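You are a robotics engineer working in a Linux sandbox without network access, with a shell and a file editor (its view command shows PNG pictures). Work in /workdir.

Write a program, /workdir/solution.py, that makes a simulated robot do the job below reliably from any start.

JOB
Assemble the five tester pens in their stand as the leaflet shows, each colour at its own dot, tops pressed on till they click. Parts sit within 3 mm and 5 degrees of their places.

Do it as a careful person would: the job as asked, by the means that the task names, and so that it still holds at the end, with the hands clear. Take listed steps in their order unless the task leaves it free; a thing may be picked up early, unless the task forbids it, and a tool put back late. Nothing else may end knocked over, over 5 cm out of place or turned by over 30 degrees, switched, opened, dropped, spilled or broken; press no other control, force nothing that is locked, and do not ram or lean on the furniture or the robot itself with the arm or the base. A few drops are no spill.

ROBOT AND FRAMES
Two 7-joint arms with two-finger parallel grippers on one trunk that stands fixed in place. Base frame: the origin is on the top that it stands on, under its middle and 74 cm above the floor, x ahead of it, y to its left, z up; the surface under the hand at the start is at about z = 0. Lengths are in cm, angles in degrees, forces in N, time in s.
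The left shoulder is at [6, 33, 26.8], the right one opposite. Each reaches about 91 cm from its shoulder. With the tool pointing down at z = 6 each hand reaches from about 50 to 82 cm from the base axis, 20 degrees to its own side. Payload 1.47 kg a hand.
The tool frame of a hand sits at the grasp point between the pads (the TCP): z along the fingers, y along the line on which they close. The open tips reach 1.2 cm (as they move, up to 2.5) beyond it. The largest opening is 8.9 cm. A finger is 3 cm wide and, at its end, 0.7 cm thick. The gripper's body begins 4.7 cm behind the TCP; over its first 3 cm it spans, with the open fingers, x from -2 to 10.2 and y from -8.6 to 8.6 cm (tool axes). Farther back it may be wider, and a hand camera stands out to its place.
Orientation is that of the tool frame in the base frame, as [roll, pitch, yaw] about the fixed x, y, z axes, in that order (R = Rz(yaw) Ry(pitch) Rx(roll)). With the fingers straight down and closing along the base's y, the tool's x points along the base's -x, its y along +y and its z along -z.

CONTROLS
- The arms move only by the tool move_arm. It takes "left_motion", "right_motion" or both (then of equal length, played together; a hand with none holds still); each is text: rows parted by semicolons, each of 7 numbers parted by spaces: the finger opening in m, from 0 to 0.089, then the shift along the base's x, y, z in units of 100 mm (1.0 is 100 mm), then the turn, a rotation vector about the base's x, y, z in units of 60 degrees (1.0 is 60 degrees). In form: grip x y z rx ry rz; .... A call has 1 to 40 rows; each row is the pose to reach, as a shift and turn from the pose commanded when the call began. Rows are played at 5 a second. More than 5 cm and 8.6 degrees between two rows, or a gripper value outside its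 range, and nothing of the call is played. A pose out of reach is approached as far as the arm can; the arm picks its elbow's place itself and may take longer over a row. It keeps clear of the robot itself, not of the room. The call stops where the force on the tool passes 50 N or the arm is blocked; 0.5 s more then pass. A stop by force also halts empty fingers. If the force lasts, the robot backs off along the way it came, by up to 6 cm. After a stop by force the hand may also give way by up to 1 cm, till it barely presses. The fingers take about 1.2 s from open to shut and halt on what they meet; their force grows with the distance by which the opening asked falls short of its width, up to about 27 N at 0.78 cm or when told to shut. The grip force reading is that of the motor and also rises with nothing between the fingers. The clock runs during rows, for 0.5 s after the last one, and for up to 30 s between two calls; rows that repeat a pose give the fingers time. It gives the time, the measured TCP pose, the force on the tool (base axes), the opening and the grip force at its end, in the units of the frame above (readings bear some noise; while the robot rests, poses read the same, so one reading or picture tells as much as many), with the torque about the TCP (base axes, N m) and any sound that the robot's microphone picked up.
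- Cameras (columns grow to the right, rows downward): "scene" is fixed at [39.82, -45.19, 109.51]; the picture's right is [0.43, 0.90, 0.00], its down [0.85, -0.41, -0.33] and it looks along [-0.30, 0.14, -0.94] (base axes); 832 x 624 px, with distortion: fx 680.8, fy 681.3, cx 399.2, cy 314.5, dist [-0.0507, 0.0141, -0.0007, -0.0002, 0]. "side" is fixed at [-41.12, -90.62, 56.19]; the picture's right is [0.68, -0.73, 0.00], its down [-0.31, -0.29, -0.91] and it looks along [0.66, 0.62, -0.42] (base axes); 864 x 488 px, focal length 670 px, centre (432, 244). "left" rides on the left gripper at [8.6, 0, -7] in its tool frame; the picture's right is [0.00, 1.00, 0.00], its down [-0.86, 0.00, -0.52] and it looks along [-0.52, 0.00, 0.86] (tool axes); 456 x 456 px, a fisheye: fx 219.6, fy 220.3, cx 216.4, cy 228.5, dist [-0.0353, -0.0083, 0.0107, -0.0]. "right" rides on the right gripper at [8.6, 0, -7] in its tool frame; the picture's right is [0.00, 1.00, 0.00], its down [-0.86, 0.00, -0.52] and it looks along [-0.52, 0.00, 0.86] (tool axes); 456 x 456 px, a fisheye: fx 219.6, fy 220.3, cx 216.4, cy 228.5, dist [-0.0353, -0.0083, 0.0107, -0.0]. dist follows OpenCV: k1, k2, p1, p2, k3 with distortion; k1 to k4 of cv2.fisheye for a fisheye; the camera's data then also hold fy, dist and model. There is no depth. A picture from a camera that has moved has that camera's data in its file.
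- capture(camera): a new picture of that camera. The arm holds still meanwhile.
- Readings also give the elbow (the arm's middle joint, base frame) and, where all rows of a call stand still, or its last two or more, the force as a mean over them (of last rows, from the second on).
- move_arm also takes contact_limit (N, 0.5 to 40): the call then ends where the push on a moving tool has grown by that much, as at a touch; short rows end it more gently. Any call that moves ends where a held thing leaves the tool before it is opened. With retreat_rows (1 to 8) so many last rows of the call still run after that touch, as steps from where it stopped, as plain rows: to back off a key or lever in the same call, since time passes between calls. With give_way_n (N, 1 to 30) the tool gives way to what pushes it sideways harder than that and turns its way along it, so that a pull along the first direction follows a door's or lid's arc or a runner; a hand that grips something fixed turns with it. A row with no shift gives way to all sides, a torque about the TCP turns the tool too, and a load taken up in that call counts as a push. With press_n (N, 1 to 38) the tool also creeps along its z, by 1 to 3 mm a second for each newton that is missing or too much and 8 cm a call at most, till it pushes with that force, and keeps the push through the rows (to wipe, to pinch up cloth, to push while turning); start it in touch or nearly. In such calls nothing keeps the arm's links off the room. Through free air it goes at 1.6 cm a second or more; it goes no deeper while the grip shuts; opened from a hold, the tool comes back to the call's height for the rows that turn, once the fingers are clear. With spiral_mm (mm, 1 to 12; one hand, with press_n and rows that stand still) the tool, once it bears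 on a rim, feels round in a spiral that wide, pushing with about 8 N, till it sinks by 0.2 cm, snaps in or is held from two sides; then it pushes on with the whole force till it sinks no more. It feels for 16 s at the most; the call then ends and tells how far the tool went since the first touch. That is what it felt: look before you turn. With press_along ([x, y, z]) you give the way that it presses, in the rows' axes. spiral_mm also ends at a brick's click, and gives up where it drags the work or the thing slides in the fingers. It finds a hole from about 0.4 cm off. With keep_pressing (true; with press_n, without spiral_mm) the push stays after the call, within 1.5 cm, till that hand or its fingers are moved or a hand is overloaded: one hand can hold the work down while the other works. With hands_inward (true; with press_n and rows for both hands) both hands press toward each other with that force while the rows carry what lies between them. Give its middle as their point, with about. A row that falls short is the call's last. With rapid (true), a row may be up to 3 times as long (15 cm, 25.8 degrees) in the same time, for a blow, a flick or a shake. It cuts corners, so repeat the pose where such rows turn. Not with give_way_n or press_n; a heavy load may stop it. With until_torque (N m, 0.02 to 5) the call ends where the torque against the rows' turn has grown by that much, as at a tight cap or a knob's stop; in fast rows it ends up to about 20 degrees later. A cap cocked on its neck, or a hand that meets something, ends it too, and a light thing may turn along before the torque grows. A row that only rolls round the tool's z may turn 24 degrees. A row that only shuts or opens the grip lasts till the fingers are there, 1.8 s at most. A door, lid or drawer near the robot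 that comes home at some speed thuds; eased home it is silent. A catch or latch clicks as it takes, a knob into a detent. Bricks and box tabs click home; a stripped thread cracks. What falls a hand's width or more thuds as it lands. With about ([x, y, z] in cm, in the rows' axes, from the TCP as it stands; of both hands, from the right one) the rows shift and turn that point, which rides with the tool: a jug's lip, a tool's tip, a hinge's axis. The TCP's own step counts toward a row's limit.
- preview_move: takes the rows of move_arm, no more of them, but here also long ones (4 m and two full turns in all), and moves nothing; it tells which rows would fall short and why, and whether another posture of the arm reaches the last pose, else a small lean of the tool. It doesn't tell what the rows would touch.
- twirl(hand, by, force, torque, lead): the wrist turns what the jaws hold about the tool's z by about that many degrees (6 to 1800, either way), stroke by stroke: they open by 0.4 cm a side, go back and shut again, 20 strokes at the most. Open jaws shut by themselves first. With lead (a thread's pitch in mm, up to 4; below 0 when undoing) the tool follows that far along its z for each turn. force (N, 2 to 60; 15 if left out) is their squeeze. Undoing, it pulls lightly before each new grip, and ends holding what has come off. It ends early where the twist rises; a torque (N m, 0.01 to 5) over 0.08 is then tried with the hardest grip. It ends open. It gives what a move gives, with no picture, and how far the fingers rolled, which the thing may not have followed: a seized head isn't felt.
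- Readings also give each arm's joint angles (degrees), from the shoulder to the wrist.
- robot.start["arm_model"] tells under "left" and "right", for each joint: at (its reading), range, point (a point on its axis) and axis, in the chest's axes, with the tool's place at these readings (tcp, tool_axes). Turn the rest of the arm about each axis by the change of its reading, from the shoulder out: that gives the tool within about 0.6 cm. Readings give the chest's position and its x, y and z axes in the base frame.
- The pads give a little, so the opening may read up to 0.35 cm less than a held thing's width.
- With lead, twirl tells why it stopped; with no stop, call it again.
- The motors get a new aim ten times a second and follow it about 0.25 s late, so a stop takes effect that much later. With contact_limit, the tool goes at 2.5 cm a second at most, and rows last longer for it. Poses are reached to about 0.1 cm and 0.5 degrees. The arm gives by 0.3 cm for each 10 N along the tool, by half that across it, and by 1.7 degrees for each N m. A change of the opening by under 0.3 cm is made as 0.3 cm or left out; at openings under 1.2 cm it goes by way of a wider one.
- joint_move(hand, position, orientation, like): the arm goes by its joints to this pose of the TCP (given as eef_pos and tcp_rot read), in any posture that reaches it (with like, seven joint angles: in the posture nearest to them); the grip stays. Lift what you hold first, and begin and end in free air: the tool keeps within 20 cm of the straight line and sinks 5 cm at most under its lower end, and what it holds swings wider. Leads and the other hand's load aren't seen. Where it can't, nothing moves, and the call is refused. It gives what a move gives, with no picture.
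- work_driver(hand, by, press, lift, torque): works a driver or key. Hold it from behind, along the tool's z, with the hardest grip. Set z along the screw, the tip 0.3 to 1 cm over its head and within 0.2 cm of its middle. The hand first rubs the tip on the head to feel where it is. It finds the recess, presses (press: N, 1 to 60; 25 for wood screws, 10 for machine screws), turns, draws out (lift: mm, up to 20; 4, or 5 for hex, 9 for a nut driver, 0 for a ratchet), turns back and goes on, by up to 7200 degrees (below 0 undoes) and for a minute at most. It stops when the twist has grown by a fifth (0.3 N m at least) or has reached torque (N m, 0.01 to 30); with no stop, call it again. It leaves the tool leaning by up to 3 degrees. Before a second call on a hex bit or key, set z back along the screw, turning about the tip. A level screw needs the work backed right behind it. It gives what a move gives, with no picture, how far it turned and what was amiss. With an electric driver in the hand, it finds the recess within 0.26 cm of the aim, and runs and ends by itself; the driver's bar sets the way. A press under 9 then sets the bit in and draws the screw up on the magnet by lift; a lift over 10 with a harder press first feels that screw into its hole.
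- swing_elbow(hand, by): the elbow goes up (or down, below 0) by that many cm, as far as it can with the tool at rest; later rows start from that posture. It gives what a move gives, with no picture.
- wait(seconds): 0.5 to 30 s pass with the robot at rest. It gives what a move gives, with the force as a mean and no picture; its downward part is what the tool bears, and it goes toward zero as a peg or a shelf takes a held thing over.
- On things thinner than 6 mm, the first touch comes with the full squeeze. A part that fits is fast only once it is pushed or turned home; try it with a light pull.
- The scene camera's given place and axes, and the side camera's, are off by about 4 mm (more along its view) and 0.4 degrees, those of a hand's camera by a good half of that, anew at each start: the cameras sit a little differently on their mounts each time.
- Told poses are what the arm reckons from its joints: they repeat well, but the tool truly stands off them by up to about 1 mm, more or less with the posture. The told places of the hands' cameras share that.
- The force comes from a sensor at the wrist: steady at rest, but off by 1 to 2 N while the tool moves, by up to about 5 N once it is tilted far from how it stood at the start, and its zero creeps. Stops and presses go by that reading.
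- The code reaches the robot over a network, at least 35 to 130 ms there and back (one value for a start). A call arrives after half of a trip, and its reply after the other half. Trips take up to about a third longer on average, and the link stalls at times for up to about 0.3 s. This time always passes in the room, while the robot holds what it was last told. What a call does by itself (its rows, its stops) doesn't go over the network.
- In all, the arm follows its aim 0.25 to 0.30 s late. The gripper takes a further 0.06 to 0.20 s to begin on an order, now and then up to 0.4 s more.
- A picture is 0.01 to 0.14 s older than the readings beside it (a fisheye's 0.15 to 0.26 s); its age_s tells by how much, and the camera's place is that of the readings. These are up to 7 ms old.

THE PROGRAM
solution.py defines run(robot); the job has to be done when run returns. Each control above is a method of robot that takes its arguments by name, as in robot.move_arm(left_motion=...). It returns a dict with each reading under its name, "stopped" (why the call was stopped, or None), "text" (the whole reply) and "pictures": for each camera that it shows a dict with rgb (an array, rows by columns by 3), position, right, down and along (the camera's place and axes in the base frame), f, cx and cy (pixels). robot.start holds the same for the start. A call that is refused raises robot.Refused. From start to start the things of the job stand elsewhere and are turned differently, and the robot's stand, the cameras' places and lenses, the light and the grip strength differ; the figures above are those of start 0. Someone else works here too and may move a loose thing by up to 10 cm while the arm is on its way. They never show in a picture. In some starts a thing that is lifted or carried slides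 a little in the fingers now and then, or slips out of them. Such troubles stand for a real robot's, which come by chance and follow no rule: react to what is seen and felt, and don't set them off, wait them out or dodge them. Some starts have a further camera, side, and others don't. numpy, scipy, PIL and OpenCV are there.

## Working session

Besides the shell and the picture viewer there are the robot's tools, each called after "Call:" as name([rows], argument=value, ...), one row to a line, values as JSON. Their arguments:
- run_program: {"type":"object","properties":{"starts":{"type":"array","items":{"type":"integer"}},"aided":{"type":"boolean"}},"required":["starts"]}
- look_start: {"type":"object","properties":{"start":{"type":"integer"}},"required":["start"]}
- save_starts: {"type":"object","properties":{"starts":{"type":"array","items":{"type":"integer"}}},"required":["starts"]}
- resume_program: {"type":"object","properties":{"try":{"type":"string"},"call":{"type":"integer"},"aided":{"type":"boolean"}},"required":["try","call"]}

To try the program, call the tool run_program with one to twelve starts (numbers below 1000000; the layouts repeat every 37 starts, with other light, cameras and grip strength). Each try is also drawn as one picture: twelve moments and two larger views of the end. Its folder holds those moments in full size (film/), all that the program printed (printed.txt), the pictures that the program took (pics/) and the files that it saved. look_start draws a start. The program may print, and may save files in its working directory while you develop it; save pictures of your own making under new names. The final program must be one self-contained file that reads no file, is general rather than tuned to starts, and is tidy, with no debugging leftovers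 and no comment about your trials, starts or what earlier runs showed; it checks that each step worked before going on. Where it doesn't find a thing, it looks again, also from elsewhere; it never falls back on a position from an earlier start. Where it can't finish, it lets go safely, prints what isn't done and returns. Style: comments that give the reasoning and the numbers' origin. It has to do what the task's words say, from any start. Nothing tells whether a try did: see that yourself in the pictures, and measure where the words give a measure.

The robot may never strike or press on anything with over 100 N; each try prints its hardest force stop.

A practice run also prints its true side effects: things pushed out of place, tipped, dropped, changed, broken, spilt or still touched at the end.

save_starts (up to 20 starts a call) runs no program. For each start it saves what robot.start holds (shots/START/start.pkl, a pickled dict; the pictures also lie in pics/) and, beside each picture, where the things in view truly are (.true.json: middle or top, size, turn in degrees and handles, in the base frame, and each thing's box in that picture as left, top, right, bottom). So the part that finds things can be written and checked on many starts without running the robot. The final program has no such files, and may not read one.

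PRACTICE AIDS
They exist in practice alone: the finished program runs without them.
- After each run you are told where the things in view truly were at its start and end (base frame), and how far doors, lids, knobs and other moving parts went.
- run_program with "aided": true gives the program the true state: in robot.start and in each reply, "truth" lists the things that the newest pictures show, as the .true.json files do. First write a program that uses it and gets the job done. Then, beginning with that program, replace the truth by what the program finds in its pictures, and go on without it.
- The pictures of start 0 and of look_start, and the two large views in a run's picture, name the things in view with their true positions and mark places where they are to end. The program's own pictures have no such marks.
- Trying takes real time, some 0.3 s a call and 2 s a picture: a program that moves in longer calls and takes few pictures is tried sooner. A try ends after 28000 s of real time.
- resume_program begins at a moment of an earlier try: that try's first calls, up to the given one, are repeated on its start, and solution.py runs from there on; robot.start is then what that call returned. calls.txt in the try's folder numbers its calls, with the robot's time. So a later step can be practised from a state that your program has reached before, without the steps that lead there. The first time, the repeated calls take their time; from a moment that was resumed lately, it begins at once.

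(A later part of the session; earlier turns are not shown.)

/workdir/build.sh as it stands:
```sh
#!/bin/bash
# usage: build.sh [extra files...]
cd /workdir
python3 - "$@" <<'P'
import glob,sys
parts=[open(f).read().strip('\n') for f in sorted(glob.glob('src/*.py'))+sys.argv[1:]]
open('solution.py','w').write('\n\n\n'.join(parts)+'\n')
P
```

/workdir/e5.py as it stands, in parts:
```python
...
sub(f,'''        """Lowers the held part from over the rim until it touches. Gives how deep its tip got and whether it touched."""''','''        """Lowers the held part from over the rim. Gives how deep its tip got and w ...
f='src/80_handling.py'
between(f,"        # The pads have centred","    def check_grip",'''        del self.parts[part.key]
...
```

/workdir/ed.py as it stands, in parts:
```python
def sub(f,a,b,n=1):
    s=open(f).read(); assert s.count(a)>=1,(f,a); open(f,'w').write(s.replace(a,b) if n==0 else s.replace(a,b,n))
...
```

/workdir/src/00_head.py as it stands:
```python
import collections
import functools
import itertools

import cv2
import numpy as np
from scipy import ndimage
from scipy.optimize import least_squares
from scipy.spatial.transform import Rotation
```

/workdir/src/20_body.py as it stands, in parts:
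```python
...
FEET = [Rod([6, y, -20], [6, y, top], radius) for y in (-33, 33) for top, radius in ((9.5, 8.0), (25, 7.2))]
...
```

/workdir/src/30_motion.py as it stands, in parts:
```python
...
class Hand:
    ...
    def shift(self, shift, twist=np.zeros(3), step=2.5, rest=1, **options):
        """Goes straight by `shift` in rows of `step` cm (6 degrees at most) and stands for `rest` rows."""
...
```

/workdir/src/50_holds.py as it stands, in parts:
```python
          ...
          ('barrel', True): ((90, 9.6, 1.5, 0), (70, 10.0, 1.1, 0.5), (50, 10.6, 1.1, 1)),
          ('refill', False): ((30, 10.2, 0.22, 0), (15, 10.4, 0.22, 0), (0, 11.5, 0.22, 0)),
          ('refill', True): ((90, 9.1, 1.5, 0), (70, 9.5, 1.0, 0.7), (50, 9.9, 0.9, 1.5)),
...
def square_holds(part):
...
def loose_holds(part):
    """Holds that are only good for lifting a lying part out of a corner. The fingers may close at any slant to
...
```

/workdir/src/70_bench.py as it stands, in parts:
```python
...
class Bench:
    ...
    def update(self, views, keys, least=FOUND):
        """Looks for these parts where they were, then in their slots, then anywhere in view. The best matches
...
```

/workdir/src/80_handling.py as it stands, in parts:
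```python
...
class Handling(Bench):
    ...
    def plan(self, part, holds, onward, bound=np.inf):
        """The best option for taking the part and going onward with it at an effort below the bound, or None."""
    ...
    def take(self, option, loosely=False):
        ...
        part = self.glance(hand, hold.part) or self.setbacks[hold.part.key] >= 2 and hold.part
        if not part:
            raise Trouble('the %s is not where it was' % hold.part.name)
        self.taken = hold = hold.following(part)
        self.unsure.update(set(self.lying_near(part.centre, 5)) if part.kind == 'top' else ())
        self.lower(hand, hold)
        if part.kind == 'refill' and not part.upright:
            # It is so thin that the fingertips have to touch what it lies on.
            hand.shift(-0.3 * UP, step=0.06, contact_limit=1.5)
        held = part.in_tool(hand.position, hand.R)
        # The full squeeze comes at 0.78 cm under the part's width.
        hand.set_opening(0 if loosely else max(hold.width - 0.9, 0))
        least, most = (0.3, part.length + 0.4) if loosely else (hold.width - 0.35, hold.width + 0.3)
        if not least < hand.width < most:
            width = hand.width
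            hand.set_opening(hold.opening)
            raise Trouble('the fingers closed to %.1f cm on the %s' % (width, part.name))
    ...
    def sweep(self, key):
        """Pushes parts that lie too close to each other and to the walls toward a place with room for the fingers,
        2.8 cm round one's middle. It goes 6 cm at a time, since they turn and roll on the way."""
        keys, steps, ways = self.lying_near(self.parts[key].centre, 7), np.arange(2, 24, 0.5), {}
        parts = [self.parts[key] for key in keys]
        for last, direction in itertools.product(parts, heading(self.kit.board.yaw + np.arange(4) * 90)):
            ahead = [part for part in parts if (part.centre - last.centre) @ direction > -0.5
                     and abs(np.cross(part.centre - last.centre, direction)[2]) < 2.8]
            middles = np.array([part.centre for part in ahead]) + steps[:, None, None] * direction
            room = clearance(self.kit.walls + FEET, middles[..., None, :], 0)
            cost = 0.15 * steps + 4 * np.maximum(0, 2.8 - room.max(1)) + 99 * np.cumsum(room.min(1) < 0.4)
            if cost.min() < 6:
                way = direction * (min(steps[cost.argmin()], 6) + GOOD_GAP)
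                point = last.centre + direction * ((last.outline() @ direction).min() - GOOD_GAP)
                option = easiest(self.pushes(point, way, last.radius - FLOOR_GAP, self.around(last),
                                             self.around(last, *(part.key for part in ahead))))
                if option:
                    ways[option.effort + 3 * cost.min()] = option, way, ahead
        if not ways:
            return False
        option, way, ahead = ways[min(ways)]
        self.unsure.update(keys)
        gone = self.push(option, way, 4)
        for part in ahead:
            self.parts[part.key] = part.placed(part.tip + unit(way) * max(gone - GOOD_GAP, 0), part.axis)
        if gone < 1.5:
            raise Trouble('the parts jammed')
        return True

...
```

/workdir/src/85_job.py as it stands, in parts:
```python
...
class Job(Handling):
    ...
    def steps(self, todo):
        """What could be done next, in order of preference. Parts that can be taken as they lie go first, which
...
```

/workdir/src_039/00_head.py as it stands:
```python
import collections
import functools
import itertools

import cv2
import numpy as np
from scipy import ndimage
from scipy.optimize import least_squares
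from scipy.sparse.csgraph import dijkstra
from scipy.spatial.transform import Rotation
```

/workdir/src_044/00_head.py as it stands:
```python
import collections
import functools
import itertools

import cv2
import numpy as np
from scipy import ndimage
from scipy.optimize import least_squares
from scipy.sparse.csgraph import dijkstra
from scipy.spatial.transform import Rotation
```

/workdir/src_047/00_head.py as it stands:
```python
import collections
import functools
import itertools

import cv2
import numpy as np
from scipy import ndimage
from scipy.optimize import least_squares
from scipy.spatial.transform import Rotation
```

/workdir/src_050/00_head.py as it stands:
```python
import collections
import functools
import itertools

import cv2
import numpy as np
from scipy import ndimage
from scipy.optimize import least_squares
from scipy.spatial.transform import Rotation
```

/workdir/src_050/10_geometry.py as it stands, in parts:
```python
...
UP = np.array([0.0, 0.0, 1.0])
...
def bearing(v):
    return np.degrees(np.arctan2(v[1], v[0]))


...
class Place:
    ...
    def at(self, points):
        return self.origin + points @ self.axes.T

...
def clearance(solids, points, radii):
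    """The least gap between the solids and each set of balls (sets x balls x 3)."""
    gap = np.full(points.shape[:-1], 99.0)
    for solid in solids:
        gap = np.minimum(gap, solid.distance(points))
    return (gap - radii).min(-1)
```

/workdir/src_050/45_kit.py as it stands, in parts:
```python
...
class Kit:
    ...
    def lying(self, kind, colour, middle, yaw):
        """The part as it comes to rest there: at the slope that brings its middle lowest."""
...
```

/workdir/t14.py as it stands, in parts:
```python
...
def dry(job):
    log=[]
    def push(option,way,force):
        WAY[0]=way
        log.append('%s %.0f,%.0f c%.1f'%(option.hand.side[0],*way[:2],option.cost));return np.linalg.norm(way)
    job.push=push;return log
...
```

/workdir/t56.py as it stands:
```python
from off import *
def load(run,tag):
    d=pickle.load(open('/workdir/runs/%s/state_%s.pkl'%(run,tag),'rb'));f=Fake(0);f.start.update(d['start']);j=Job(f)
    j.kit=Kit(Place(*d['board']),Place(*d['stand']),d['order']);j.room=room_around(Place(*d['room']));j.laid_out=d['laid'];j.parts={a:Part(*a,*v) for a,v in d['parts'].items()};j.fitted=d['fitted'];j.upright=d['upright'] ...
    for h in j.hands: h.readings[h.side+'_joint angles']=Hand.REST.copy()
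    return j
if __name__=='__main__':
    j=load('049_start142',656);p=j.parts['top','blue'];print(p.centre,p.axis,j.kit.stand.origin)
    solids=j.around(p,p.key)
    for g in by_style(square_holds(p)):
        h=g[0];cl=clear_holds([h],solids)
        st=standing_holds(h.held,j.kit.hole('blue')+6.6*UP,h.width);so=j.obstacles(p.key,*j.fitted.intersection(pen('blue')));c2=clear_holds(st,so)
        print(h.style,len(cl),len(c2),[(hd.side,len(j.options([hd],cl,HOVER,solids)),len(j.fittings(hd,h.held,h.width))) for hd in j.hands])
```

```bash
cd /workdir; python3 - <<'P'
from ed import *
sub('src/50_holds.py',"(15, 10.4, 0.22, 0), (0, 11.5, 0.22, 0))","(22, 10.4, 0.22, 0.2), (0, 11.5, 0.22, 0))")
f='src/80_handling.py'
sub(f,"hand.shift(-0.3 * UP, step=0.06, contact_limit=1.5)","hand.shift(-0.2 * UP, step=0.05, contact_limit=1.5)")
sub(f,"""        2.8 cm round one's middle. It goes""","""        1 cm beyond one's ends and 2.8 cm to its sides. It goes""")
sub(f,"""            middles = np.array([part.centre for part in ahead]) + steps[:, None, None] * direction
            room = clearance(self.kit.walls + FEET, middles[..., None, :], 0)
            cost = 0.15 * steps + 4 * np.maximum(0, 2.8 - room.max(1)) + 99 * np.cumsum(room.min(1) < 0.4)
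""","""            cores = np.array([part.at(np.linspace(1.8, part.length - 1.8, 4)) for part in ahead])
            room = clearance(self.kit.walls + FEET, cores + np.multiply.outer(steps, direction)[:, None, None], 0)
            blocked = (room < [part.radius - 0.25 for part in ahead]).any(1)
            cost = 0.15 * steps + 4 * np.maximum(0, 2.8 - room.max(1)) + 99 * np.cumsum(blocked)
""")
P
cat > t63.py <<'P'
from t56 import *
from t14 import dry
import os
for run,n,key in (('052_start158',430,('refill','red')),('052_start161',420,('refill','green')),('052_start163',385,('refill','green')),('052_start164',440,('refill','red')),('050_start153',385,('refill','orange')),('051_start152',153,('barrel','green'))):
    tag=max(int(f[6:-4]) for f in os.listdir('runs/'+run) if f.startswith('state_') and f[6].isdigit() and int(f[6:-4])<=n)
    j=load(run,tag);log=dry(j)
    for it in range(6):
        p=j.parts[key];print(run,tag,p.centre-j.kit.board.origin,p.axis,end=' ')
        j.prospects={};a=j.plan(p,square_holds(p),j.on_to_stand,9);b=a or j.plan(p,loose_holds(p),j.on_to_spot,9)
        if b: print('square' if a else 'loose',b.effort);break
        r=j.sweep(key);print(r,log[-1:])
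        if not r: break
        j.parts.update({k:j.kit.lying(*k,q.centre,bearing(q.axis)) for k,q in j.parts.items() if not q.upright})
P
OMP_NUM_THREADS=1 python3 t63.py
```

```text
052_start158 415 [ -1.83 -21.76   0.3 ] [-0.05  1.    0.  ] False []
052_start161 405 [  0.1  -19.66   0.3 ] [-0.32 -0.95  0.  ] True ['l 0,3 c3.0']
052_start161 405 [  0.1  -17.16   0.3 ] [-0.32 -0.95  0.  ] False ['l 0,3 c3.0']
052_start163 373 [  1.52 -14.91   0.3 ] [-0.58 -0.82  0.  ] False []
052_start164 425 [ -1.23 -26.71   0.3 ] [-0.16 -0.99  0.  ] True ['l -0,-6 c4.3']
052_start164 425 [ -1.23 -32.71   0.3 ] [-0.16 -0.99  0.  ] True ['l -0,-3 c2.7']
052_start164 425 [ -1.23 -35.21   0.23] [-0.16 -0.99  0.  ] True ['l -0,-2 c2.8']
052_start164 425 [ -1.23 -37.21   0.23] [-0.16 -0.99  0.  ] loose 5.927292766621809
050_start153 385 [ -1.66 -27.3    0.3 ] [ 0.1  -0.99  0.  ] True ['r 0,-6 c4.1']
050_start153 385 [ -1.66 -27.3    0.3 ] [ 0.1  -0.99  0.  ] True ['r 0,-6 c5.3']
050_start153 385 [ -1.65 -33.3    0.3 ] [ 0.1  -0.99  0.  ] square 6.114126527740477
051_start152 153 [-0.37 12.4   0.62] [ 1.   -0.09  0.  ] True ['r 6,-0 c4.2']
051_start152 153 [ 5.63 12.4   0.62] [ 1.   -0.09  0.  ] loose 1.55666973152834
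```

```bash
cd /workdir; python3 - <<'P'
s=open('src/00_head.py').read()
open('src/00_head.py','w').write('''"""Assembles five tester pens in their stand: all barrels, then all refills, then all tops, each colour at its dot.

Everything is found with the hand cameras, which are first calibrated on the stand's holes and dots; parts are matched
as coloured cylinders. Models of the arms and fingers give each part a hold from which the same hand can stand it in
its place, and one that lies in a corner is first lifted or pushed into the open. Openings are found by feel, tops are
pressed until their click is heard, and the pens are then looked over and stood straight. After a step that fails the
hands are cleared, the part is looked for again and another hold is tried.

Lengths are in cm, angles in degrees and forces in N, in the base frame unless said otherwise.
"""
'''+s)
P
./build.sh; awk 'length>120{print FILENAME": "FNR}' solution.py; python3 -m pyflakes solution.py 2>&1 | head; wc solution.py; (OMP_NUM_THREADS=1 python3 t14.py 0 > a.txt 2>&1 & OMP_NUM_THREADS=1 python3 t14.py 1 > b.txt 2>&1 & wait); cat a.txt b.txt | sort -n | cut -c1-200
```

```text
python3.13: No module named pyflakes
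  1991  13844 107786 solution.py
0 red:L1.9/3>3 blu:Le3.4/6>4 [SLIDE gre r 5,0 c3.4] [sweep bla l 0,-6 c5.8] bla:Le3.2/8>4 ora:L7.5/12>2 gre:Le<4.9/10>5  40s
1 red:L3.0/6>5 blu:L0.8/2>4  20s
2 red:Le<1.2/5>5 blu:L<4.7/8>5 [SLIDE bla r 0,5 c1.8] [sweep bla l 0,6 c3.1] bla:L<4.8/9>4  26s
3 gre:Le<1.1/4>3 red:L2.8/4>4 blu:L3.2/6>2 bla:L2.7/4>2  38s
4 red:S<0.8/9 gre:Le1.7/4>3 blu:Le<1.7/4>4  18s
5 ora:Le4.9/8>3 gre:L<2.7/6>4 red:Le1.3/3>4 blu:Le4.8/7>4 bla:L2.4/5>2  40s
6 red:Le<1.2/4>3 blu:L4.2/6>2 bla:Le1.1/3>3  32s
7 [SLIDE ora l 5,0 c4.6] [sweep ora l 0,-6 c7.9] [sweep ora r 0,-6 c8.7] ora:Le5.4/8>5 [sweep red r 0,-4 c5.3] red:L0.3/2>6 blu:Le3.3/6>9  52s
8 red:S0.5/8 bla:L<3.9/8>37 [SLIDE ora l 5,0 c3.2] ora:L<5.3/9>5  11s
9 ora:L1.8/6>4 red:L0.3/2>5 blu:Le4.0/7>6  32s
10 red:L<1.4/5>5 blu:L<1.1/4>9  28s
11 red:S2.0/9 blu:L0.7/2>3 bla:L2.4/5>1  14s
12 bla:L<2.8/6>3 [SLIDE ora l 5,0 c1.9] ora:L<4.5/8>4 [sweep red r 0,-5 c2.4] red:L3.7/5>3 blu:L0.9/3>4  30s
13 red:L<1.9/5>3 blu:L<4.3/6>3 ora:L<3.2/6>3 bla:L4.8/6>2  39s
14 bla:L1.7/3>3 [sweep red l -0,-6 c3.0] red:S<0.3/4 blu:Le<2.6/5>3  17s
15 gre:L<2.4/7>7 red:L3.7/5>3 bla:L5.2/7>2 blu:L3.9/5>4  24s
16 red:Le<1.4/5>5 [SLIDE blu l 5,0 c1.6] blu:Le<1.8/5>7  20s
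17 red:S0.3/4 blu:Le2.4/6>4 ora:L2.8/7>3 [SLIDE gre r 5,0 c3.9] gre:Le<3.5/8>6  12s
18 red:Le1.1/3>4 blu:Le5.0/7>3 bla:L1.9/5>1  26s
19 red:L2.1/5>5 blu:Le1.3/5>4 [SLIDE bla r 5,0 c5.2] [sweep bla r 0,-6 c7.0] bla:Le4.8/7>3  19s
20 [sweep red r -0,-6 c2.8] red:L0.6/2>3 blu:Le1.0/2>4  23s
21 red:S0.5/4 gre:L<0.5/4>15 blu:L4.2/9>7  32s
22 red:Le0.6/3>2 blu:L<3.0/5>3 bla:Le<1.9/4>4  30s
23 red:L<1.2/5>5 blu:L<2.9/6>5 bla:Le<0.8/3>6  24s
24 bla:L<4.5/7>5 [sweep red l -0,-3 c3.2] red:L<0.5/3>4 blu:L<2.6/6>6  31s
25 ora:L2.8/6>3 red:L3.1/6>4 [sweep bla r -0,-6 c5.0] [sweep bla r -0,-5 c3.9] bla:L0.3/1>3  20s
26 red:S0.8/3 ora:L3.1/5>3  12s
27 red:S0.4/4 bla:Le1.9/5>2  7s
28 [SLIDE gre r 0,5 c1.8] [sweep gre l 0,6 c3.8] gre:Le<1.1/4>10 [sweep red l -0,-6 c1.9] red:L<1.4/5>7 [sweep blu l -0,-5 c2.2] blu:L1.4/4>6  71s
29 ora:Le1.9/3>2 red:L<3.6/6>3 blu:Le<2.2/5>3 bla:L2.2/4>3  23s
30 ora:Le5.7/9>3 red:L0.3/2>2 [sweep blu r -0,-6 c4.5] blu:L1.9/4>3 bla:L2.8/5>2  27s
31 red:Le<0.7/4>5 blu:L<1.5/4>8  30s
32 [SLIDE red l 5,0 c1.5] red:Le<4.4/9>5 [sweep blu r 0,-6 c3.0] [sweep blu r 0,-5 c3.3] blu:L<1.8/4>4 bla:L<1.2/5>5  36s
33 red:S0.3/5 [SLIDE ora r 5,0 c2.7] gre:L4.3/9>3 [sweep ora r -0,6 c6.7] ora:Le3.4/7>2 [sweep blu r 0,-6 c2.3] [sweep blu r 0,-2 c1.9] bla:L1.4/3>2 blu:S0.6/5  22s
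34 red:Le0.7/3>4 blu:L3.3/7>5  22s
35 ora:Le<1.9/5>4 red:Le<2.7/6>6 bla:L<0.3/3>6  25s
36 red:S1.7/5 ora:Le4.5/8>3 blu:Le3.3/5>4 bla:Le0.6/4>3  16s
```

```bash
cd /workdir; ./build.sh dbg.py; python3 -m py_compile solution.py
```

```text
(no output)
```

Call:
run_program(starts=[185,192,193,213,216,217,218,187,202,204], aided=true)

```text
start 185: the program ran to its end; ended at 1582 s after 932 calls; force stops 0; side effects: none; picture: runs/053_start185/film.png
truly, at the start (base frame, cm): black pen barrel middle [21.9, 7.4, 2.7], turned -90.0 degrees; bare black refill middle [25.5, -36.3, 6.6], turned -90.0 degrees; blue pen barrel middle [21.9, 20.0, 2.7], turned -90.0 degrees; bare blue refill middle [25.5, -48.8, 6.6], turned -90.0 degrees; red pen barrel middle [21.9, 11.6, 2.7], turned -90.0 degrees; bare red refill middle [25.5, -40.4, 6.6], turned -90.0 degrees; green pen barrel middle [21.9, 3.2, 2.7], turned -90.0 degrees; bare green refill middle [25.5, -32.1, 6.6], turned -90.0 degrees; orange pen barrel middle [21.9, 15.8, 2.7], turned -90.0 degrees; bare orange refill middle [25.5, -44.6, 6.6], turned -90.0 degrees; black pen top middle [22.9, -38.9, 1.5], turned 17.0 degrees; blue pen top middle [23.0, -47.9, 1.5], turned -16.0 degrees; red pen top middle [26.1, -54.4, 0.8], turned -112.0 degrees; green pen top middle [18.4, -26.7, 1.5], turned 93.0 degrees; orange pen top middle [21.0, -28.6, 1.5], turned 160.0 degrees; tester pen leaflet middle [48.6, -21.7, 13.3], turned -87.0 degrees
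truly, at the end (base frame, cm): black pen barrel middle [23.5, -6.0, 7.4], turned 132.0 degrees; bare black refill middle [23.4, -5.9, 6.9], turned -14.0 degrees; blue pen barrel middle [23.9, -10.1, 7.4], turned 116.0 degrees; bare blue refill middle [23.9, -10.1, 6.9], turned -92.0 degrees; red pen barrel middle [24.2, -14.3, 7.4], turned 117.0 degrees; bare red refill middle [24.2, -14.3, 6.9], turned -51.0 degrees; green pen barrel middle [24.6, -18.5, 7.4], turned 120.0 degrees; bare green refill middle [24.6, -18.4, 6.9], turned -71.0 degrees; orange pen barrel middle [25.0, -22.7, 7.4], turned 119.0 degrees; bare orange refill middle [25.0, -22.7, 6.9], turned 41.0 degrees; black pen top middle [23.5, -6.0, 14.3], turned 126.0 degrees; blue pen top middle [23.9, -10.1, 14.3], turned 107.0 degrees; red pen top middle [24.2, -14.3, 14.3], turned 15.0 degrees; green pen top middle [24.6, -18.5, 14.3], turned 56.0 degrees; orange pen top middle [25.0, -22.7, 14.3], turned -146.0 degrees
  #414 join r [29.23, -42.76, 10.84] F [0.6, 0.7, 0.7] w 0.49 ['stopped (right hand): the held thing left the tool; the commanded pose is now the measured one']
Setback: the right arm was stopped on its way
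  #414 join r [29.23, -42.76, 10.84] F [0.6, 0.7, 0.7] w 0.49 ['stopped (right hand): the 
Setback: the red top slipped from the fingers
  #418 search top red
#540 push r [  5.  24. -90.  25.] [ 4.6 -0. ] f 15 c3.3 gone 4.2
  #578 review stand [ 22.86 -14.49   5.97] 3.1 board [ 23.88 -14.42   0.96] 3.0
#682 take top orange r [  8. -32.] c8.3/13 op 2.4 [ 0.05 -0.1  -0.11] tilt 90
#715 take top green l [ 8. 10.] c4.8/9 op 4.4 [ 0.05 -0.14 -0.11] tilt 90
  #729 move l [20.79, -28.03, 8.87] F [-1.1, 0.4, -1.0] w 0.0 ['stopped in row 3 (left hand): the held thing left the tool; the commanded pose is now the measured one']
Setback: the green top slipped from the fingers
  #730 move l [20.69, -28.23, 11.96] F [-0.7, 0.3, -1.0] w 0.0 []
  #731 search top green
  #735 LEANS blue top [ 0.47  0.15 -0.07] tilt 0
  #735 LEANS red top [ 0.54  0.14 -0.07] tilt 0
  #847 WRONG top green [-0.01  0.34 -0.11] tilt 90
  #847 review stand [ 23.41 -14.39   5.97] 5.4 board [ 23.87 -14.47   0.96] 3.0
  #875 straight blue top [ 0.09  0.03 -0.07] tilt 0
  #875 straight red top [-0.    0.01 -0.07] tilt 0
END missing [] n 932 cpu 162

start 192: the program ran to its end; ended at 1380 s after 792 calls; force stops 0; side effects: none; picture: runs/053_start192/film.png
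truly, at the start (base frame, cm): black pen barrel middle [21.9, 12.4, 2.7], turned -90.0 degrees; bare black refill middle [25.5, -31.4, 6.6], turned -90.0 degrees; blue pen barrel middle [21.9, 25.0, 2.7], turned -90.0 degrees; bare blue refill middle [25.5, -43.8, 6.6], turned -90.0 degrees; red pen barrel middle [21.9, 16.6, 2.7], turned -90.0 degrees; bare red refill middle [25.5, -35.4, 6.6], turned -90.0 degrees; green pen barrel middle [21.9, 8.2, 2.7], turned -90.0 degrees; bare green refill middle [25.5, -27.2, 6.6], turned -90.0 degrees; orange pen barrel middle [21.9, 20.8, 2.7], turned -90.0 degrees; bare orange refill middle [25.5, -39.7, 6.6], turned -90.0 degrees; black pen top middle [17.6, -35.5, 3.5], turned -90.0 degrees; blue pen top middle [22.8, -41.2, 1.5], turned -15.0 degrees; red pen top middle [22.2, -45.1, 1.5], turned -5.0 degrees; green pen top middle [17.6, -27.1, 3.5], turned -90.0 degrees; orange pen top middle [15.0, -32.1, 1.5], turned -4.0 degrees; sign post middle [9.8, -81.7, 7.0], turned -90.0 degrees
truly, at the end (base frame, cm): black pen barrel middle [23.2, -1.2, 7.4], turned 113.0 degrees; bare black refill middle [23.3, -1.2, 6.9], turned -175.0 degrees; blue pen barrel middle [23.4, -5.4, 7.4], turned 112.0 degrees; bare blue refill middle [23.4, -5.4, 6.9], turned -56.0 degrees; red pen barrel middle [23.5, -9.6, 7.4], turned 114.0 degrees; bare red refill middle [23.5, -9.6, 6.9], turned -32.0 degrees; green pen barrel middle [23.8, -13.7, 7.4], turned 119.0 degrees; bare green refill middle [23.9, -13.6, 6.9], turned -118.0 degrees; orange pen barrel middle [23.9, -17.9, 7.4], turned 122.0 degrees; bare orange refill middle [24.0, -17.9, 6.9], turned -47.0 degrees; black pen top middle [23.2, -1.2, 14.3], turned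 175.0 degrees; blue pen top middle [23.4, -5.4, 14.3], turned -17.0 degrees; red pen top middle [23.5, -9.6, 14.3], turned -6.0 degrees; green pen top middle [23.8, -13.7, 14.3], turned 169.0 degrees; orange pen top middle [23.9, -17.9, 14.3], turned 140.0 degrees
#453 push l [ 5. 24. 90. 32.] [ 4.6  -0.01] f 15 c5.0 gone 3.8
  #488 review stand [22.84 -9.62  5.9 ] 2.5 board [23.86 -9.56  0.93] 2.8
#621 push l [  5.   24.  -90.    0.1] [ 0.16 -3.4 ] f 4 c3.0 gone 3.4
  #711 other posture [-119.  -74.   43.  134.  -62.  -33.   85.] [ -66.  -38.   30.  130. -114.   17.  106.]
Setback: the fingers closed to 0.5 cm on the blue top
  #734 move r [21.91, -52.85, 2.98] F [-0.2, -0.8, 0.6] w 2.25 []
END missing [] n 792 cpu 142

start 193: the program ran to its end; ended at 1313 s after 752 calls; force stops 0; side effects: none; picture: runs/053_start193/film.png
truly, at the start (base frame, cm): black pen barrel middle [21.9, 17.4, 2.7], turned -90.0 degrees; bare black refill middle [25.5, -26.4, 6.6], turned -90.0 degrees; blue pen barrel middle [21.9, 30.0, 2.7], turned -90.0 degrees; bare blue refill middle [25.5, -38.8, 6.6], turned -90.0 degrees; red pen barrel middle [21.9, 21.6, 2.7], turned -90.0 degrees; bare red refill middle [25.5, -30.4, 6.6], turned -90.0 degrees; green pen barrel middle [21.9, 13.2, 2.7], turned -90.0 degrees; bare green refill middle [25.5, -22.2, 6.6], turned -90.0 degrees; orange pen barrel middle [21.9, 25.8, 2.7], turned -90.0 degrees; bare orange refill middle [25.5, -34.7, 6.6], turned -90.0 degrees; black pen top middle [20.7, -30.4, 1.5], turned 37.0 degrees; blue pen top middle [17.6, -34.7, 3.5], turned -90.0 degrees; red pen top middle [20.6, -48.0, 0.6], turned 118.0 degrees; green pen top middle [17.6, -22.1, 3.5], turned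 -90.0 degrees; orange pen top middle [14.4, -25.6, 1.5], turned -33.0 degrees; tester pen leaflet middle [47.9, -0.1, 13.3], turned -89.0 degrees
truly, at the end (base frame, cm): black pen barrel middle [23.2, 3.9, 7.4], turned 125.0 degrees; bare black refill middle [23.2, 3.9, 6.9], turned -88.0 degrees; blue pen barrel middle [23.4, -0.3, 7.4], turned 122.0 degrees; bare blue refill middle [23.5, -0.3, 6.9], turned -25.0 degrees; red pen barrel middle [23.6, -4.6, 7.4], turned 117.0 degrees; bare red refill middle [23.6, -4.6, 6.9], turned -75.0 degrees; green pen barrel middle [23.7, -8.7, 7.4], turned 123.0 degrees; bare green refill middle [23.8, -8.7, 6.9], turned -84.0 degrees; orange pen barrel middle [23.9, -13.0, 7.4], turned 118.0 degrees; bare orange refill middle [23.9, -13.0, 6.9], turned -51.0 degrees; black pen top middle [23.2, 3.9, 14.3], turned 115.0 degrees; blue pen top middle [23.4, -0.3, 14.3], turned 169.0 degrees; red pen top middle [23.6, -4.6, 14.3], turned 44.0 degrees; green pen top middle [23.7, -8.7, 14.3], turned -138.0 degrees; orange pen top middle [23.9, -13.0, 14.3], turned 12.0 degrees
Setback: the fingers met something on their way down
  #486 move l [20.86, -30.22, 4.92] F [0.5, 1.1, 1.0] w 4.09 ['stopped in row 4 (left hand
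  #499 GLANCE black top [-0.13  0.17  0.  ] [ 0.19 -0.25 -0.09] tilt 90
Setback: the fingers met something on their way down
  #501 move l [20.82, -30.16, 4.92] F [0.4, 1.1, 1.1] w 4.09 ['stopped in row 4 (left hand
#520 push l [  5.  24.  90. -32.] [ 4.6  -0.01] f 15 c3.0 gone 3.8
  #560 review stand [22.72 -4.57  5.94] 2.4 board [23.73 -4.49  0.94] 2.8
#674 push r [  8.5  14.   90.  -10. ] [ 0.31 -6.39] f 4 c4.6 gone 6.4
END missing [] n 752 cpu 101

start 213: the program ran to its end; ended at 1326 s after 783 calls; force stops 0; side effects: none; picture: runs/053_start213/film.png
truly, at the start (base frame, cm): black pen barrel middle [21.9, 17.4, 2.7], turned -90.0 degrees; bare black refill middle [25.5, -26.3, 6.6], turned -90.0 degrees; blue pen barrel middle [21.9, 30.0, 2.7], turned -90.0 degrees; bare blue refill middle [25.5, -38.8, 6.6], turned -90.0 degrees; red pen barrel middle [21.9, 21.6, 2.7], turned -90.0 degrees; bare red refill middle [25.5, -30.4, 6.6], turned -90.0 degrees; green pen barrel middle [21.9, 13.2, 2.7], turned -90.0 degrees; bare green refill middle [25.5, -22.1, 6.6], turned -90.0 degrees; orange pen barrel middle [21.9, 25.8, 2.7], turned -90.0 degrees; bare orange refill middle [25.5, -34.6, 6.6], turned -90.0 degrees; black pen top middle [17.6, -30.5, 3.5], turned -90.0 degrees; blue pen top middle [21.2, -32.1, 1.5], turned -5.0 degrees; red pen top middle [20.8, -35.3, 1.5], turned 15.0 degrees; green pen top middle [14.7, -23.1, 1.5], turned -31.0 degrees; orange pen top middle [17.6, -26.3, 3.5], turned -90.0 degrees; tester pen leaflet middle [44.3, -2.4, 13.3], turned -96.0 degrees
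truly, at the end (base frame, cm): black pen barrel middle [21.9, 8.7, 7.4], turned 114.0 degrees; bare black refill middle [21.9, 8.7, 6.9], turned -89.0 degrees; blue pen barrel middle [22.0, 4.5, 7.4], turned 109.0 degrees; bare blue refill middle [22.0, 4.5, 6.9], turned -60.0 degrees; red pen barrel middle [22.1, 0.2, 7.4], turned 114.0 degrees; bare red refill middle [22.1, 0.2, 6.9], turned -89.0 degrees; green pen barrel middle [22.2, -3.9, 7.4], turned 127.0 degrees; bare green refill middle [22.2, -3.9, 6.9], turned -87.0 degrees; orange pen barrel middle [22.3, -8.1, 7.4], turned 114.0 degrees; bare orange refill middle [22.3, -8.0, 6.9], turned -76.0 degrees; black pen top middle [21.9, 8.7, 14.3], turned 104.0 degrees; blue pen top middle [22.0, 4.5, 14.3], turned -76.0 degrees; red pen top middle [22.1, 0.2, 14.3], turned 23.0 degrees; green pen top middle [22.2, -3.9, 14.3], turned 122.0 degrees; orange pen top middle [22.3, -8.1, 14.3], turned 155.0 degrees
#435 push r [  5.  24. -90. -10.] [-0.   4.6] f 15 c1.8 gone 4.2
  #467 review stand [21.29  0.25  5.93] 1.7 board [22.23  0.36  0.89] 1.6
#545 push l [  5.5   0.  -90.   10. ] [-0.18  6.4 ] f 4 c3.8 gone 6.4
#627 push l [  8.5  14.  -90.   -0.1] [ 0.18 -6.4 ] f 4 c1.9 gone 6.4
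#643 push l [  5.   24.  -90.   -0.1] [ 0.15 -5.4 ] f 4 c2.2 gone 5.4
END missing [] n 783 cpu 121

start 216: the program ran to its end; ended at 1085 s after 616 calls; force stops 0; side effects: none; picture: runs/053_start216/film.png
truly, at the start (base frame, cm): black pen barrel middle [21.9, 27.4, 2.7], turned -90.0 degrees; bare black refill middle [25.5, -16.4, 6.6], turned -90.0 degrees; blue pen barrel middle [21.9, 40.0, 2.7], turned -90.0 degrees; bare blue refill middle [25.5, -28.8, 6.6], turned -90.0 degrees; red pen barrel middle [21.9, 31.6, 2.7], turned -90.0 degrees; bare red refill middle [25.5, -20.4, 6.6], turned -90.0 degrees; green pen barrel middle [21.9, 23.2, 2.7], turned -90.0 degrees; bare green refill middle [25.5, -12.2, 6.6], turned -90.0 degrees; orange pen barrel middle [21.9, 35.8, 2.7], turned -90.0 degrees; bare orange refill middle [25.5, -24.7, 6.6], turned -90.0 degrees; black pen top middle [17.6, -20.5, 3.5], turned -90.0 degrees; blue pen top middle [22.0, -22.3, 1.5], turned 48.0 degrees; red pen top middle [24.9, -32.2, 1.5], turned 78.0 degrees; green pen top middle [17.6, -12.1, 3.5], turned -90.0 degrees; orange pen top middle [17.6, -16.3, 3.5], turned -90.0 degrees; tester pen leaflet middle [45.6, 3.5, 13.3], turned -90.0 degrees
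truly, at the end (base frame, cm): black pen barrel middle [21.6, 14.0, 7.4], turned 122.0 degrees; bare black refill middle [21.6, 14.0, 6.9], turned -115.0 degrees; blue pen barrel middle [21.6, 9.8, 7.4], turned 117.0 degrees; bare blue refill middle [21.6, 9.8, 6.9], turned -96.0 degrees; red pen barrel middle [21.7, 5.5, 7.4], turned 121.0 degrees; bare red refill middle [21.7, 5.5, 6.9], turned -92.0 degrees; green pen barrel middle [21.6, 1.4, 7.4], turned 112.0 degrees; bare green refill middle [21.6, 1.4, 6.9], turned -138.0 degrees; orange pen barrel middle [21.6, -2.9, 7.4], turned 121.0 degrees; bare orange refill middle [21.6, -2.9, 6.9], turned -44.0 degrees; black pen top middle [21.6, 14.0, 14.3], turned -60.0 degrees; blue pen top middle [21.6, 9.8, 14.3], turned -107.0 degrees; red pen top middle [21.7, 5.5, 14.3], turned 67.0 degrees; green pen top middle [21.6, 1.4, 14.3], turned -93.0 degrees; orange pen top middle [21.6, -2.9, 14.3], turned -162.0 degrees
  #467 other posture [ 11. -49. -11. 116. -21.  46. 130.] [-23. -47.   4. 116.  16.  45. 104.]
Setback: the fingers closed to 0.3 cm on the blue top
  #556 move r [26.35, 47.0, 2.86] F [-0.5, -0.1, -0.7] w 2.32 []
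END missing [] n 616 cpu 97

start 217: the program ran to its end; ended at 1441 s after 839 calls; force stops 0; side effects: none; picture: runs/053_start217/film.png
truly, at the start (base frame, cm): black pen barrel middle [21.9, 27.4, 2.7], turned -90.0 degrees; bare black refill middle [25.5, -16.3, 6.6], turned -90.0 degrees; blue pen barrel middle [21.9, 40.0, 2.7], turned -90.0 degrees; bare blue refill middle [25.5, -28.8, 6.6], turned -90.0 degrees; red pen barrel middle [21.9, 31.6, 2.7], turned -90.0 degrees; bare red refill middle [25.5, -20.4, 6.6], turned -90.0 degrees; green pen barrel middle [21.9, 23.2, 2.7], turned -90.0 degrees; bare green refill middle [25.5, -12.1, 6.6], turned -90.0 degrees; orange pen barrel middle [21.9, 35.8, 2.7], turned -90.0 degrees; bare orange refill middle [25.5, -24.6, 6.6], turned -90.0 degrees; black pen top middle [21.5, -20.1, 1.5], turned -45.0 degrees; blue pen top middle [22.2, -23.1, 1.5], turned -38.0 degrees; red pen top middle [15.0, -25.0, 1.5], turned -15.0 degrees; green pen top middle [17.6, -12.1, 3.5], turned -90.0 degrees; orange pen top middle [17.6, -16.3, 3.5], turned -90.0 degrees; tester pen leaflet middle [49.4, 2.8, 13.3], turned -91.0 degrees
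truly, at the end (base frame, cm): black pen barrel middle [23.4, 13.9, 7.4], turned 118.0 degrees; bare black refill middle [23.4, 13.9, 6.9], turned -96.0 degrees; blue pen barrel middle [23.5, 9.7, 7.4], turned 136.0 degrees; bare blue refill middle [23.5, 9.7, 6.9], turned -78.0 degrees; red pen barrel middle [23.8, 5.6, 7.4], turned 115.0 degrees; bare red refill middle [23.8, 5.5, 6.9], turned -144.0 degrees; green pen barrel middle [24.0, 1.3, 7.4], turned 125.0 degrees; bare green refill middle [24.0, 1.2, 6.9], turned -89.0 degrees; orange pen barrel middle [24.2, -2.9, 7.4], turned 126.0 degrees; bare orange refill middle [24.3, -2.9, 6.9], turned -26.0 degrees; black pen top middle [23.4, 13.9, 14.3], turned -61.0 degrees; blue pen top middle [23.5, 9.7, 14.3], turned -65.0 degrees; red pen top middle [23.8, 5.6, 14.3], turned -20.0 degrees; green pen top middle [24.0, 1.3, 14.3], turned -54.0 degrees; orange pen top middle [24.2, -2.9, 14.3], turned 162.0 degrees
#434 push l [  5.  24.  90. -10.] [ 4.6  -0.01] f 15 c1.5 gone 4.1
  #469 review stand [23.04  5.43  5.91] 2.9 board [24.02  5.5   0.92] 3.1
#586 push l [  8.5   0.  -90.  -10. ] [ 0.34 -6.39] f 4 c2.0 gone 6.4
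#600 push l [  8.5  14.  -90.  -10. ] [ 0.34 -6.39] f 4 c2.2 gone 6.4
  #618 join l [28.19, 22.25, 18.89] F [0.1, 0.2, -0.1] w 0.0 ['heard: thud', 'stopped (left hand): the held thing left the tool; the commanded pose is now the measured one']
Setback: the left arm was stopped on its way
  #618 join l [28.19, 22.25, 18.89] F [0.1, 0.2, -0.1] w 0.0 ['heard: thud', 'stopped (lef
Setback: the blue top slipped from the fingers
  #623 search top blue
  #664 join l [19.62, 15.32, 19.25] F [0.4, 0.0, -1.2] w 0.39 ['heard: thud', 'stopped (left hand): the held thing left the tool; the commanded pose is now the measured one']
Setback: the left arm was stopped on its way
  #664 join l [19.62, 15.32, 19.25] F [0.4, 0.0, -1.2] w 0.39 ['heard: thud', 'stopped (le
Setback: the black top slipped from the fingers
  #665 search top black
#728 push r [  5.   24.  -90.    0.1] [-0.29  5.39] f 4 c4.9 gone 2.2
  #813 seat top black 3 [0.09 0.13 0.06] true [-0.02  0.04 -0.01]
  #813 straighten top black
END missing [] n 839 cpu 131

start 218: the program ran to its end; ended at 1499 s after 838 calls; force stops 0; side effects: none; picture: runs/053_start218/film.png
truly, at the start (base frame, cm): black pen barrel middle [21.9, 2.4, 2.7], turned -90.0 degrees; bare black refill middle [25.5, -41.4, 6.6], turned -90.0 degrees; blue pen barrel middle [21.9, 15.0, 2.7], turned -90.0 degrees; bare blue refill middle [25.5, -53.8, 6.6], turned -90.0 degrees; red pen barrel middle [21.9, 6.6, 2.7], turned -90.0 degrees; bare red refill middle [25.5, -45.4, 6.6], turned -90.0 degrees; green pen barrel middle [21.9, -1.8, 2.7], turned -90.0 degrees; bare green refill middle [25.5, -37.2, 6.6], turned -90.0 degrees; orange pen barrel middle [21.9, 10.8, 2.7], turned -90.0 degrees; bare orange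 refill middle [25.5, -49.7, 6.6], turned -90.0 degrees; black pen top middle [20.9, -49.6, 1.5], turned 26.0 degrees; blue pen top middle [22.9, -51.1, 1.5], turned -2.0 degrees; red pen top middle [23.5, -61.8, 0.6], turned -107.0 degrees; green pen top middle [18.0, -33.3, 1.5], turned 46.0 degrees; orange pen top middle [14.6, -41.0, 1.5], turned -30.0 degrees; tester pen leaflet middle [45.5, -11.8, 13.3], turned -93.0 degrees
truly, at the end (base frame, cm): black pen barrel middle [23.3, -11.0, 7.4], turned 159.0 degrees; bare black refill middle [23.3, -11.1, 6.9], turned -77.0 degrees; blue pen barrel middle [23.5, -15.4, 7.4], turned 115.0 degrees; bare blue refill middle [23.5, -15.4, 6.9], turned -76.0 degrees; red pen barrel middle [23.7, -19.5, 7.4], turned 115.0 degrees; bare red refill middle [23.7, -19.5, 6.9], turned -32.0 degrees; green pen barrel middle [24.0, -23.8, 7.4], turned 116.0 degrees; bare green refill middle [24.0, -23.8, 6.9], turned -30.0 degrees; orange pen barrel middle [24.2, -27.9, 7.4], turned 116.0 degrees; bare orange refill middle [24.2, -27.9, 6.9], turned -7.0 degrees; black pen top middle [23.3, -11.0, 14.3], turned 1.0 degrees; blue pen top middle [23.5, -15.4, 14.3], turned 153.0 degrees; red pen top middle [23.7, -19.5, 14.3], turned -63.0 degrees; green pen top middle [24.0, -23.8, 14.3], turned 138.0 degrees; orange pen top middle [24.2, -27.9, 14.3], turned -147.0 degrees
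#453 push r [  5.  24. -90. -40.] [4.6 0. ] f 15 c3.2 gone 4.4
  #485 review stand [ 22.99 -19.62   5.99] 2.9 board [ 24.03 -19.56   0.99] 3.1
#599 push r [  8.5   0.   90.  -10. ] [ 0.34 -6.39] f 4 c3.3 gone 6.5
#706 take top green r [ 9. 18.] c6.1/11 op 3.6 [ 0.03  0.11 -0.14] tilt 90
  #711 other posture [  31.  -55.   -2.  140. -112.   28.  -95.] [ 50. -34.   6. 138.  68. -58.  96.]
  #734 other posture [  -0.  -52.  -43.  130. -119.   12.  -93.] [ -19.  -39.  -32.  122. -147.   -2.  -51.]
  #811 seat top black 3 [0.05 0.16 0.01] true [-0.07  0.19 -0.09]
  #811 straighten top black
  #836 seat top black 3 [0.05 0.16 0.02] true [-0.07  0.19 -0.09]
END missing [] n 838 cpu 125

start 187: the program ran to its end; ended at 1119 s after 655 calls; force stops 0; side effects: none; picture: runs/053_start187/film.png
truly, at the start (base frame, cm): black pen barrel middle [21.9, 27.4, 2.7], turned -90.0 degrees; bare black refill middle [25.5, -16.3, 6.6], turned -90.0 degrees; blue pen barrel middle [21.9, 40.0, 2.7], turned -90.0 degrees; bare blue refill middle [25.5, -28.8, 6.6], turned -90.0 degrees; red pen barrel middle [21.9, 31.6, 2.7], turned -90.0 degrees; bare red refill middle [25.5, -20.4, 6.6], turned -90.0 degrees; green pen barrel middle [21.9, 23.2, 2.7], turned -90.0 degrees; bare green refill middle [25.5, -12.1, 6.6], turned -90.0 degrees; orange pen barrel middle [21.9, 35.8, 2.7], turned -90.0 degrees; bare orange refill middle [25.5, -24.6, 6.6], turned -90.0 degrees; black pen top middle [14.5, -22.5, 1.5], turned -143.0 degrees; blue pen top middle [22.4, -24.1, 1.5], turned -42.0 degrees; red pen top middle [20.2, -30.8, 1.5], turned -5.0 degrees; green pen top middle [17.6, -12.1, 3.5], turned -90.0 degrees; orange pen top middle [17.6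, -16.3, 3.5], turned -90.0 degrees; tester pen leaflet middle [44.4, 4.3, 13.3], turned -94.0 degrees
truly, at the end (base frame, cm): black pen barrel middle [21.5, 17.5, 7.4], turned 130.0 degrees; bare black refill middle [21.5, 17.5, 6.9], turned -106.0 degrees; blue pen barrel middle [21.7, 13.3, 7.4], turned 125.0 degrees; bare blue refill middle [21.7, 13.3, 6.9], turned -86.0 degrees; red pen barrel middle [21.8, 9.0, 7.4], turned 123.0 degrees; bare red refill middle [21.8, 9.1, 6.9], turned -114.0 degrees; green pen barrel middle [21.8, 4.9, 7.4], turned 114.0 degrees; bare green refill middle [21.8, 5.0, 6.9], turned -111.0 degrees; orange pen barrel middle [22.0, 0.7, 7.4], turned 119.0 degrees; bare orange refill middle [22.0, 0.7, 6.9], turned -51.0 degrees; black pen top middle [21.5, 17.5, 14.3], turned 53.0 degrees; blue pen top middle [21.7, 13.3, 14.3], turned 111.0 degrees; red pen top middle [21.8, 9.0, 14.3], turned 79.0 degrees; green pen top middle [21.8, 4.9, 14.3], turned -92.0 degrees; orange pen top middle [22.0, 0.7, 14.3], turned 174.0 degrees
#539 push r [  8.5  14.  -90.  -18. ] [-0.01  4.6 ] f 15 c1.9 gone 4.3
  #571 review stand [20.94  9.08  5.94] 1.5 board [21.91  9.17  0.94] 1.2
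#606 push l [  5.5   0.  -90.   10. ] [-0.13  6.4 ] f 4 c2.5 gone 6.4
END missing [] n 655 cpu 97

start 202: the program ran to its end; ended at 1282 s after 727 calls; force stops 0; side effects: none; picture: runs/053_start202/film.png
truly, at the start (base frame, cm): black pen barrel middle [21.9, 7.4, 2.7], turned -90.0 degrees; bare black refill middle [25.5, -36.3, 6.6], turned -90.0 degrees; blue pen barrel middle [21.9, 20.0, 2.7], turned -90.0 degrees; bare blue refill middle [25.5, -48.8, 6.6], turned -90.0 degrees; red pen barrel middle [21.9, 11.6, 2.7], turned -90.0 degrees; bare red refill middle [25.5, -40.4, 6.6], turned -90.0 degrees; green pen barrel middle [21.9, 3.2, 2.7], turned -90.0 degrees; bare green refill middle [25.5, -32.1, 6.6], turned -90.0 degrees; orange pen barrel middle [21.9, 15.8, 2.7], turned -90.0 degrees; bare orange refill middle [25.5, -44.6, 6.6], turned -90.0 degrees; black pen top middle [17.6, -40.5, 3.5], turned -90.0 degrees; blue pen top middle [21.0, -42.5, 1.5], turned -2.0 degrees; red pen top middle [15.6, -56.0, 0.6], turned -129.0 degrees; green pen top middle [14.9, -31.6, 1.5], turned -2.0 degrees; orange pen top middle [21.5, -37.9, 1.5], turned -46.0 degrees; tester pen leaflet middle [45.1, -7.2, 13.3], turned -95.0 degrees
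truly, at the end (base frame, cm): black pen barrel middle [23.3, -6.1, 7.4], turned 135.0 degrees; bare black refill middle [23.3, -6.1, 6.9], turned -29.0 degrees; blue pen barrel middle [23.6, -10.4, 7.4], turned 133.0 degrees; bare blue refill middle [23.5, -10.4, 6.9], turned -38.0 degrees; red pen barrel middle [23.8, -14.6, 7.4], turned 118.0 degrees; bare red refill middle [23.8, -14.6, 6.9], turned -51.0 degrees; green pen barrel middle [24.0, -18.8, 7.4], turned 115.0 degrees; bare green refill middle [24.1, -18.8, 6.9], turned -31.0 degrees; orange pen barrel middle [24.2, -23.0, 7.4], turned 161.0 degrees; bare orange refill middle [24.2, -23.0, 6.9], turned 2.0 degrees; black pen top middle [23.3, -6.1, 14.3], turned -102.0 degrees; blue pen top middle [23.6, -10.4, 14.3], turned -25.0 degrees; red pen top middle [23.8, -14.6, 14.3], turned -154.0 degrees; green pen top middle [24.0, -18.8, 14.3], turned 164.0 degrees; orange pen top middle [24.2, -23.0, 14.3], turned -11.0 degrees
  #510 other posture [  5. -67. -74. 156. -76. -36.   7.] [ -4. -40. -72. 153. -74. -60.  18.]
#597 push r [  5.  24. -90. -40.] [ 4.6 -0. ] f 15 c3.9 gone 4.5
  #633 review stand [ 23.05 -14.63   5.9 ] 2.5 board [ 24.09 -14.56   0.91] 3.1
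END missing [] n 727 cpu 132

start 204: the program ran to its end; ended at 1218 s after 690 calls; force stops 0; side effects: none; picture: runs/053_start204/film.png
truly, at the start (base frame, cm): black pen barrel middle [21.9, 12.4, 2.7], turned -90.0 degrees; bare black refill middle [25.5, -31.3, 6.6], turned -90.0 degrees; blue pen barrel middle [21.9, 25.0, 2.7], turned -90.0 degrees; bare blue refill middle [25.5, -43.8, 6.6], turned -90.0 degrees; red pen barrel middle [21.9, 16.6, 2.7], turned -90.0 degrees; bare red refill middle [25.5, -35.4, 6.6], turned -90.0 degrees; green pen barrel middle [21.9, 8.2, 2.7], turned -90.0 degrees; bare green refill middle [25.5, -27.1, 6.6], turned -90.0 degrees; orange pen barrel middle [21.9, 20.8, 2.7], turned -90.0 degrees; bare orange refill middle [25.5, -39.6, 6.6], turned -90.0 degrees; black pen top middle [14.8, -38.0, 1.5], turned -13.0 degrees; blue pen top middle [15.3, -46.4, 1.5], turned 39.0 degrees; red pen top middle [23.7, -49.7, 0.6], turned -120.0 degrees; green pen top middle [17.6, -27.1, 3.5], turned -90.0 degrees; orange pen top middle [17.6, -31.3, 3.5], turned -90.0 degrees; tester pen leaflet middle [48.7, -17.7, 13.3], turned -89.0 degrees
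truly, at the end (base frame, cm): black pen barrel middle [23.2, -1.1, 7.4], turned 161.0 degrees; bare black refill middle [23.3, -1.1, 6.9], turned -75.0 degrees; blue pen barrel middle [23.6, -5.3, 7.4], turned 161.0 degrees; bare blue refill middle [23.6, -5.3, 6.9], turned -53.0 degrees; red pen barrel middle [23.8, -9.5, 7.4], turned 123.0 degrees; bare red refill middle [23.8, -9.5, 6.9], turned -68.0 degrees; green pen barrel middle [23.9, -13.8, 7.4], turned 115.0 degrees; bare green refill middle [23.9, -13.8, 6.9], turned -80.0 degrees; orange pen barrel middle [24.2, -17.9, 7.4], turned 159.0 degrees; bare orange refill middle [24.2, -17.9, 6.9], turned -55.0 degrees; black pen top middle [23.2, -1.1, 14.3], turned 30.0 degrees; blue pen top middle [23.6, -5.3, 14.3], turned 81.0 degrees; red pen top middle [23.8, -9.5, 14.3], turned 49.0 degrees; green pen top middle [23.9, -13.8, 14.3], turned 171.0 degrees; orange pen top middle [24.2, -17.9, 14.3], turned -124.0 degrees
  #448 other posture [  9. -61. -10. 145.  88.  44. -41.] [ -5. -31. -19. 133. -85. -69. 122.]
#515 push l [  5.  24.  90. -32.] [4.6 0. ] f 15 c4.8 gone 4.1
  #550 review stand [22.89 -9.67  5.97] 3.3 board [23.89 -9.61  0.95] 3.0
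#588 push l [ 5. 24. 90. 18.] [ 0.34 -6.39] f 4 c5.0 gone 4.0
  #662 seat top blue 3 [0.11 0.13 0.02] true [ 0.15  0.13 -0.07]
  #662 straighten top blue
END missing [] n 690 cpu 119
```

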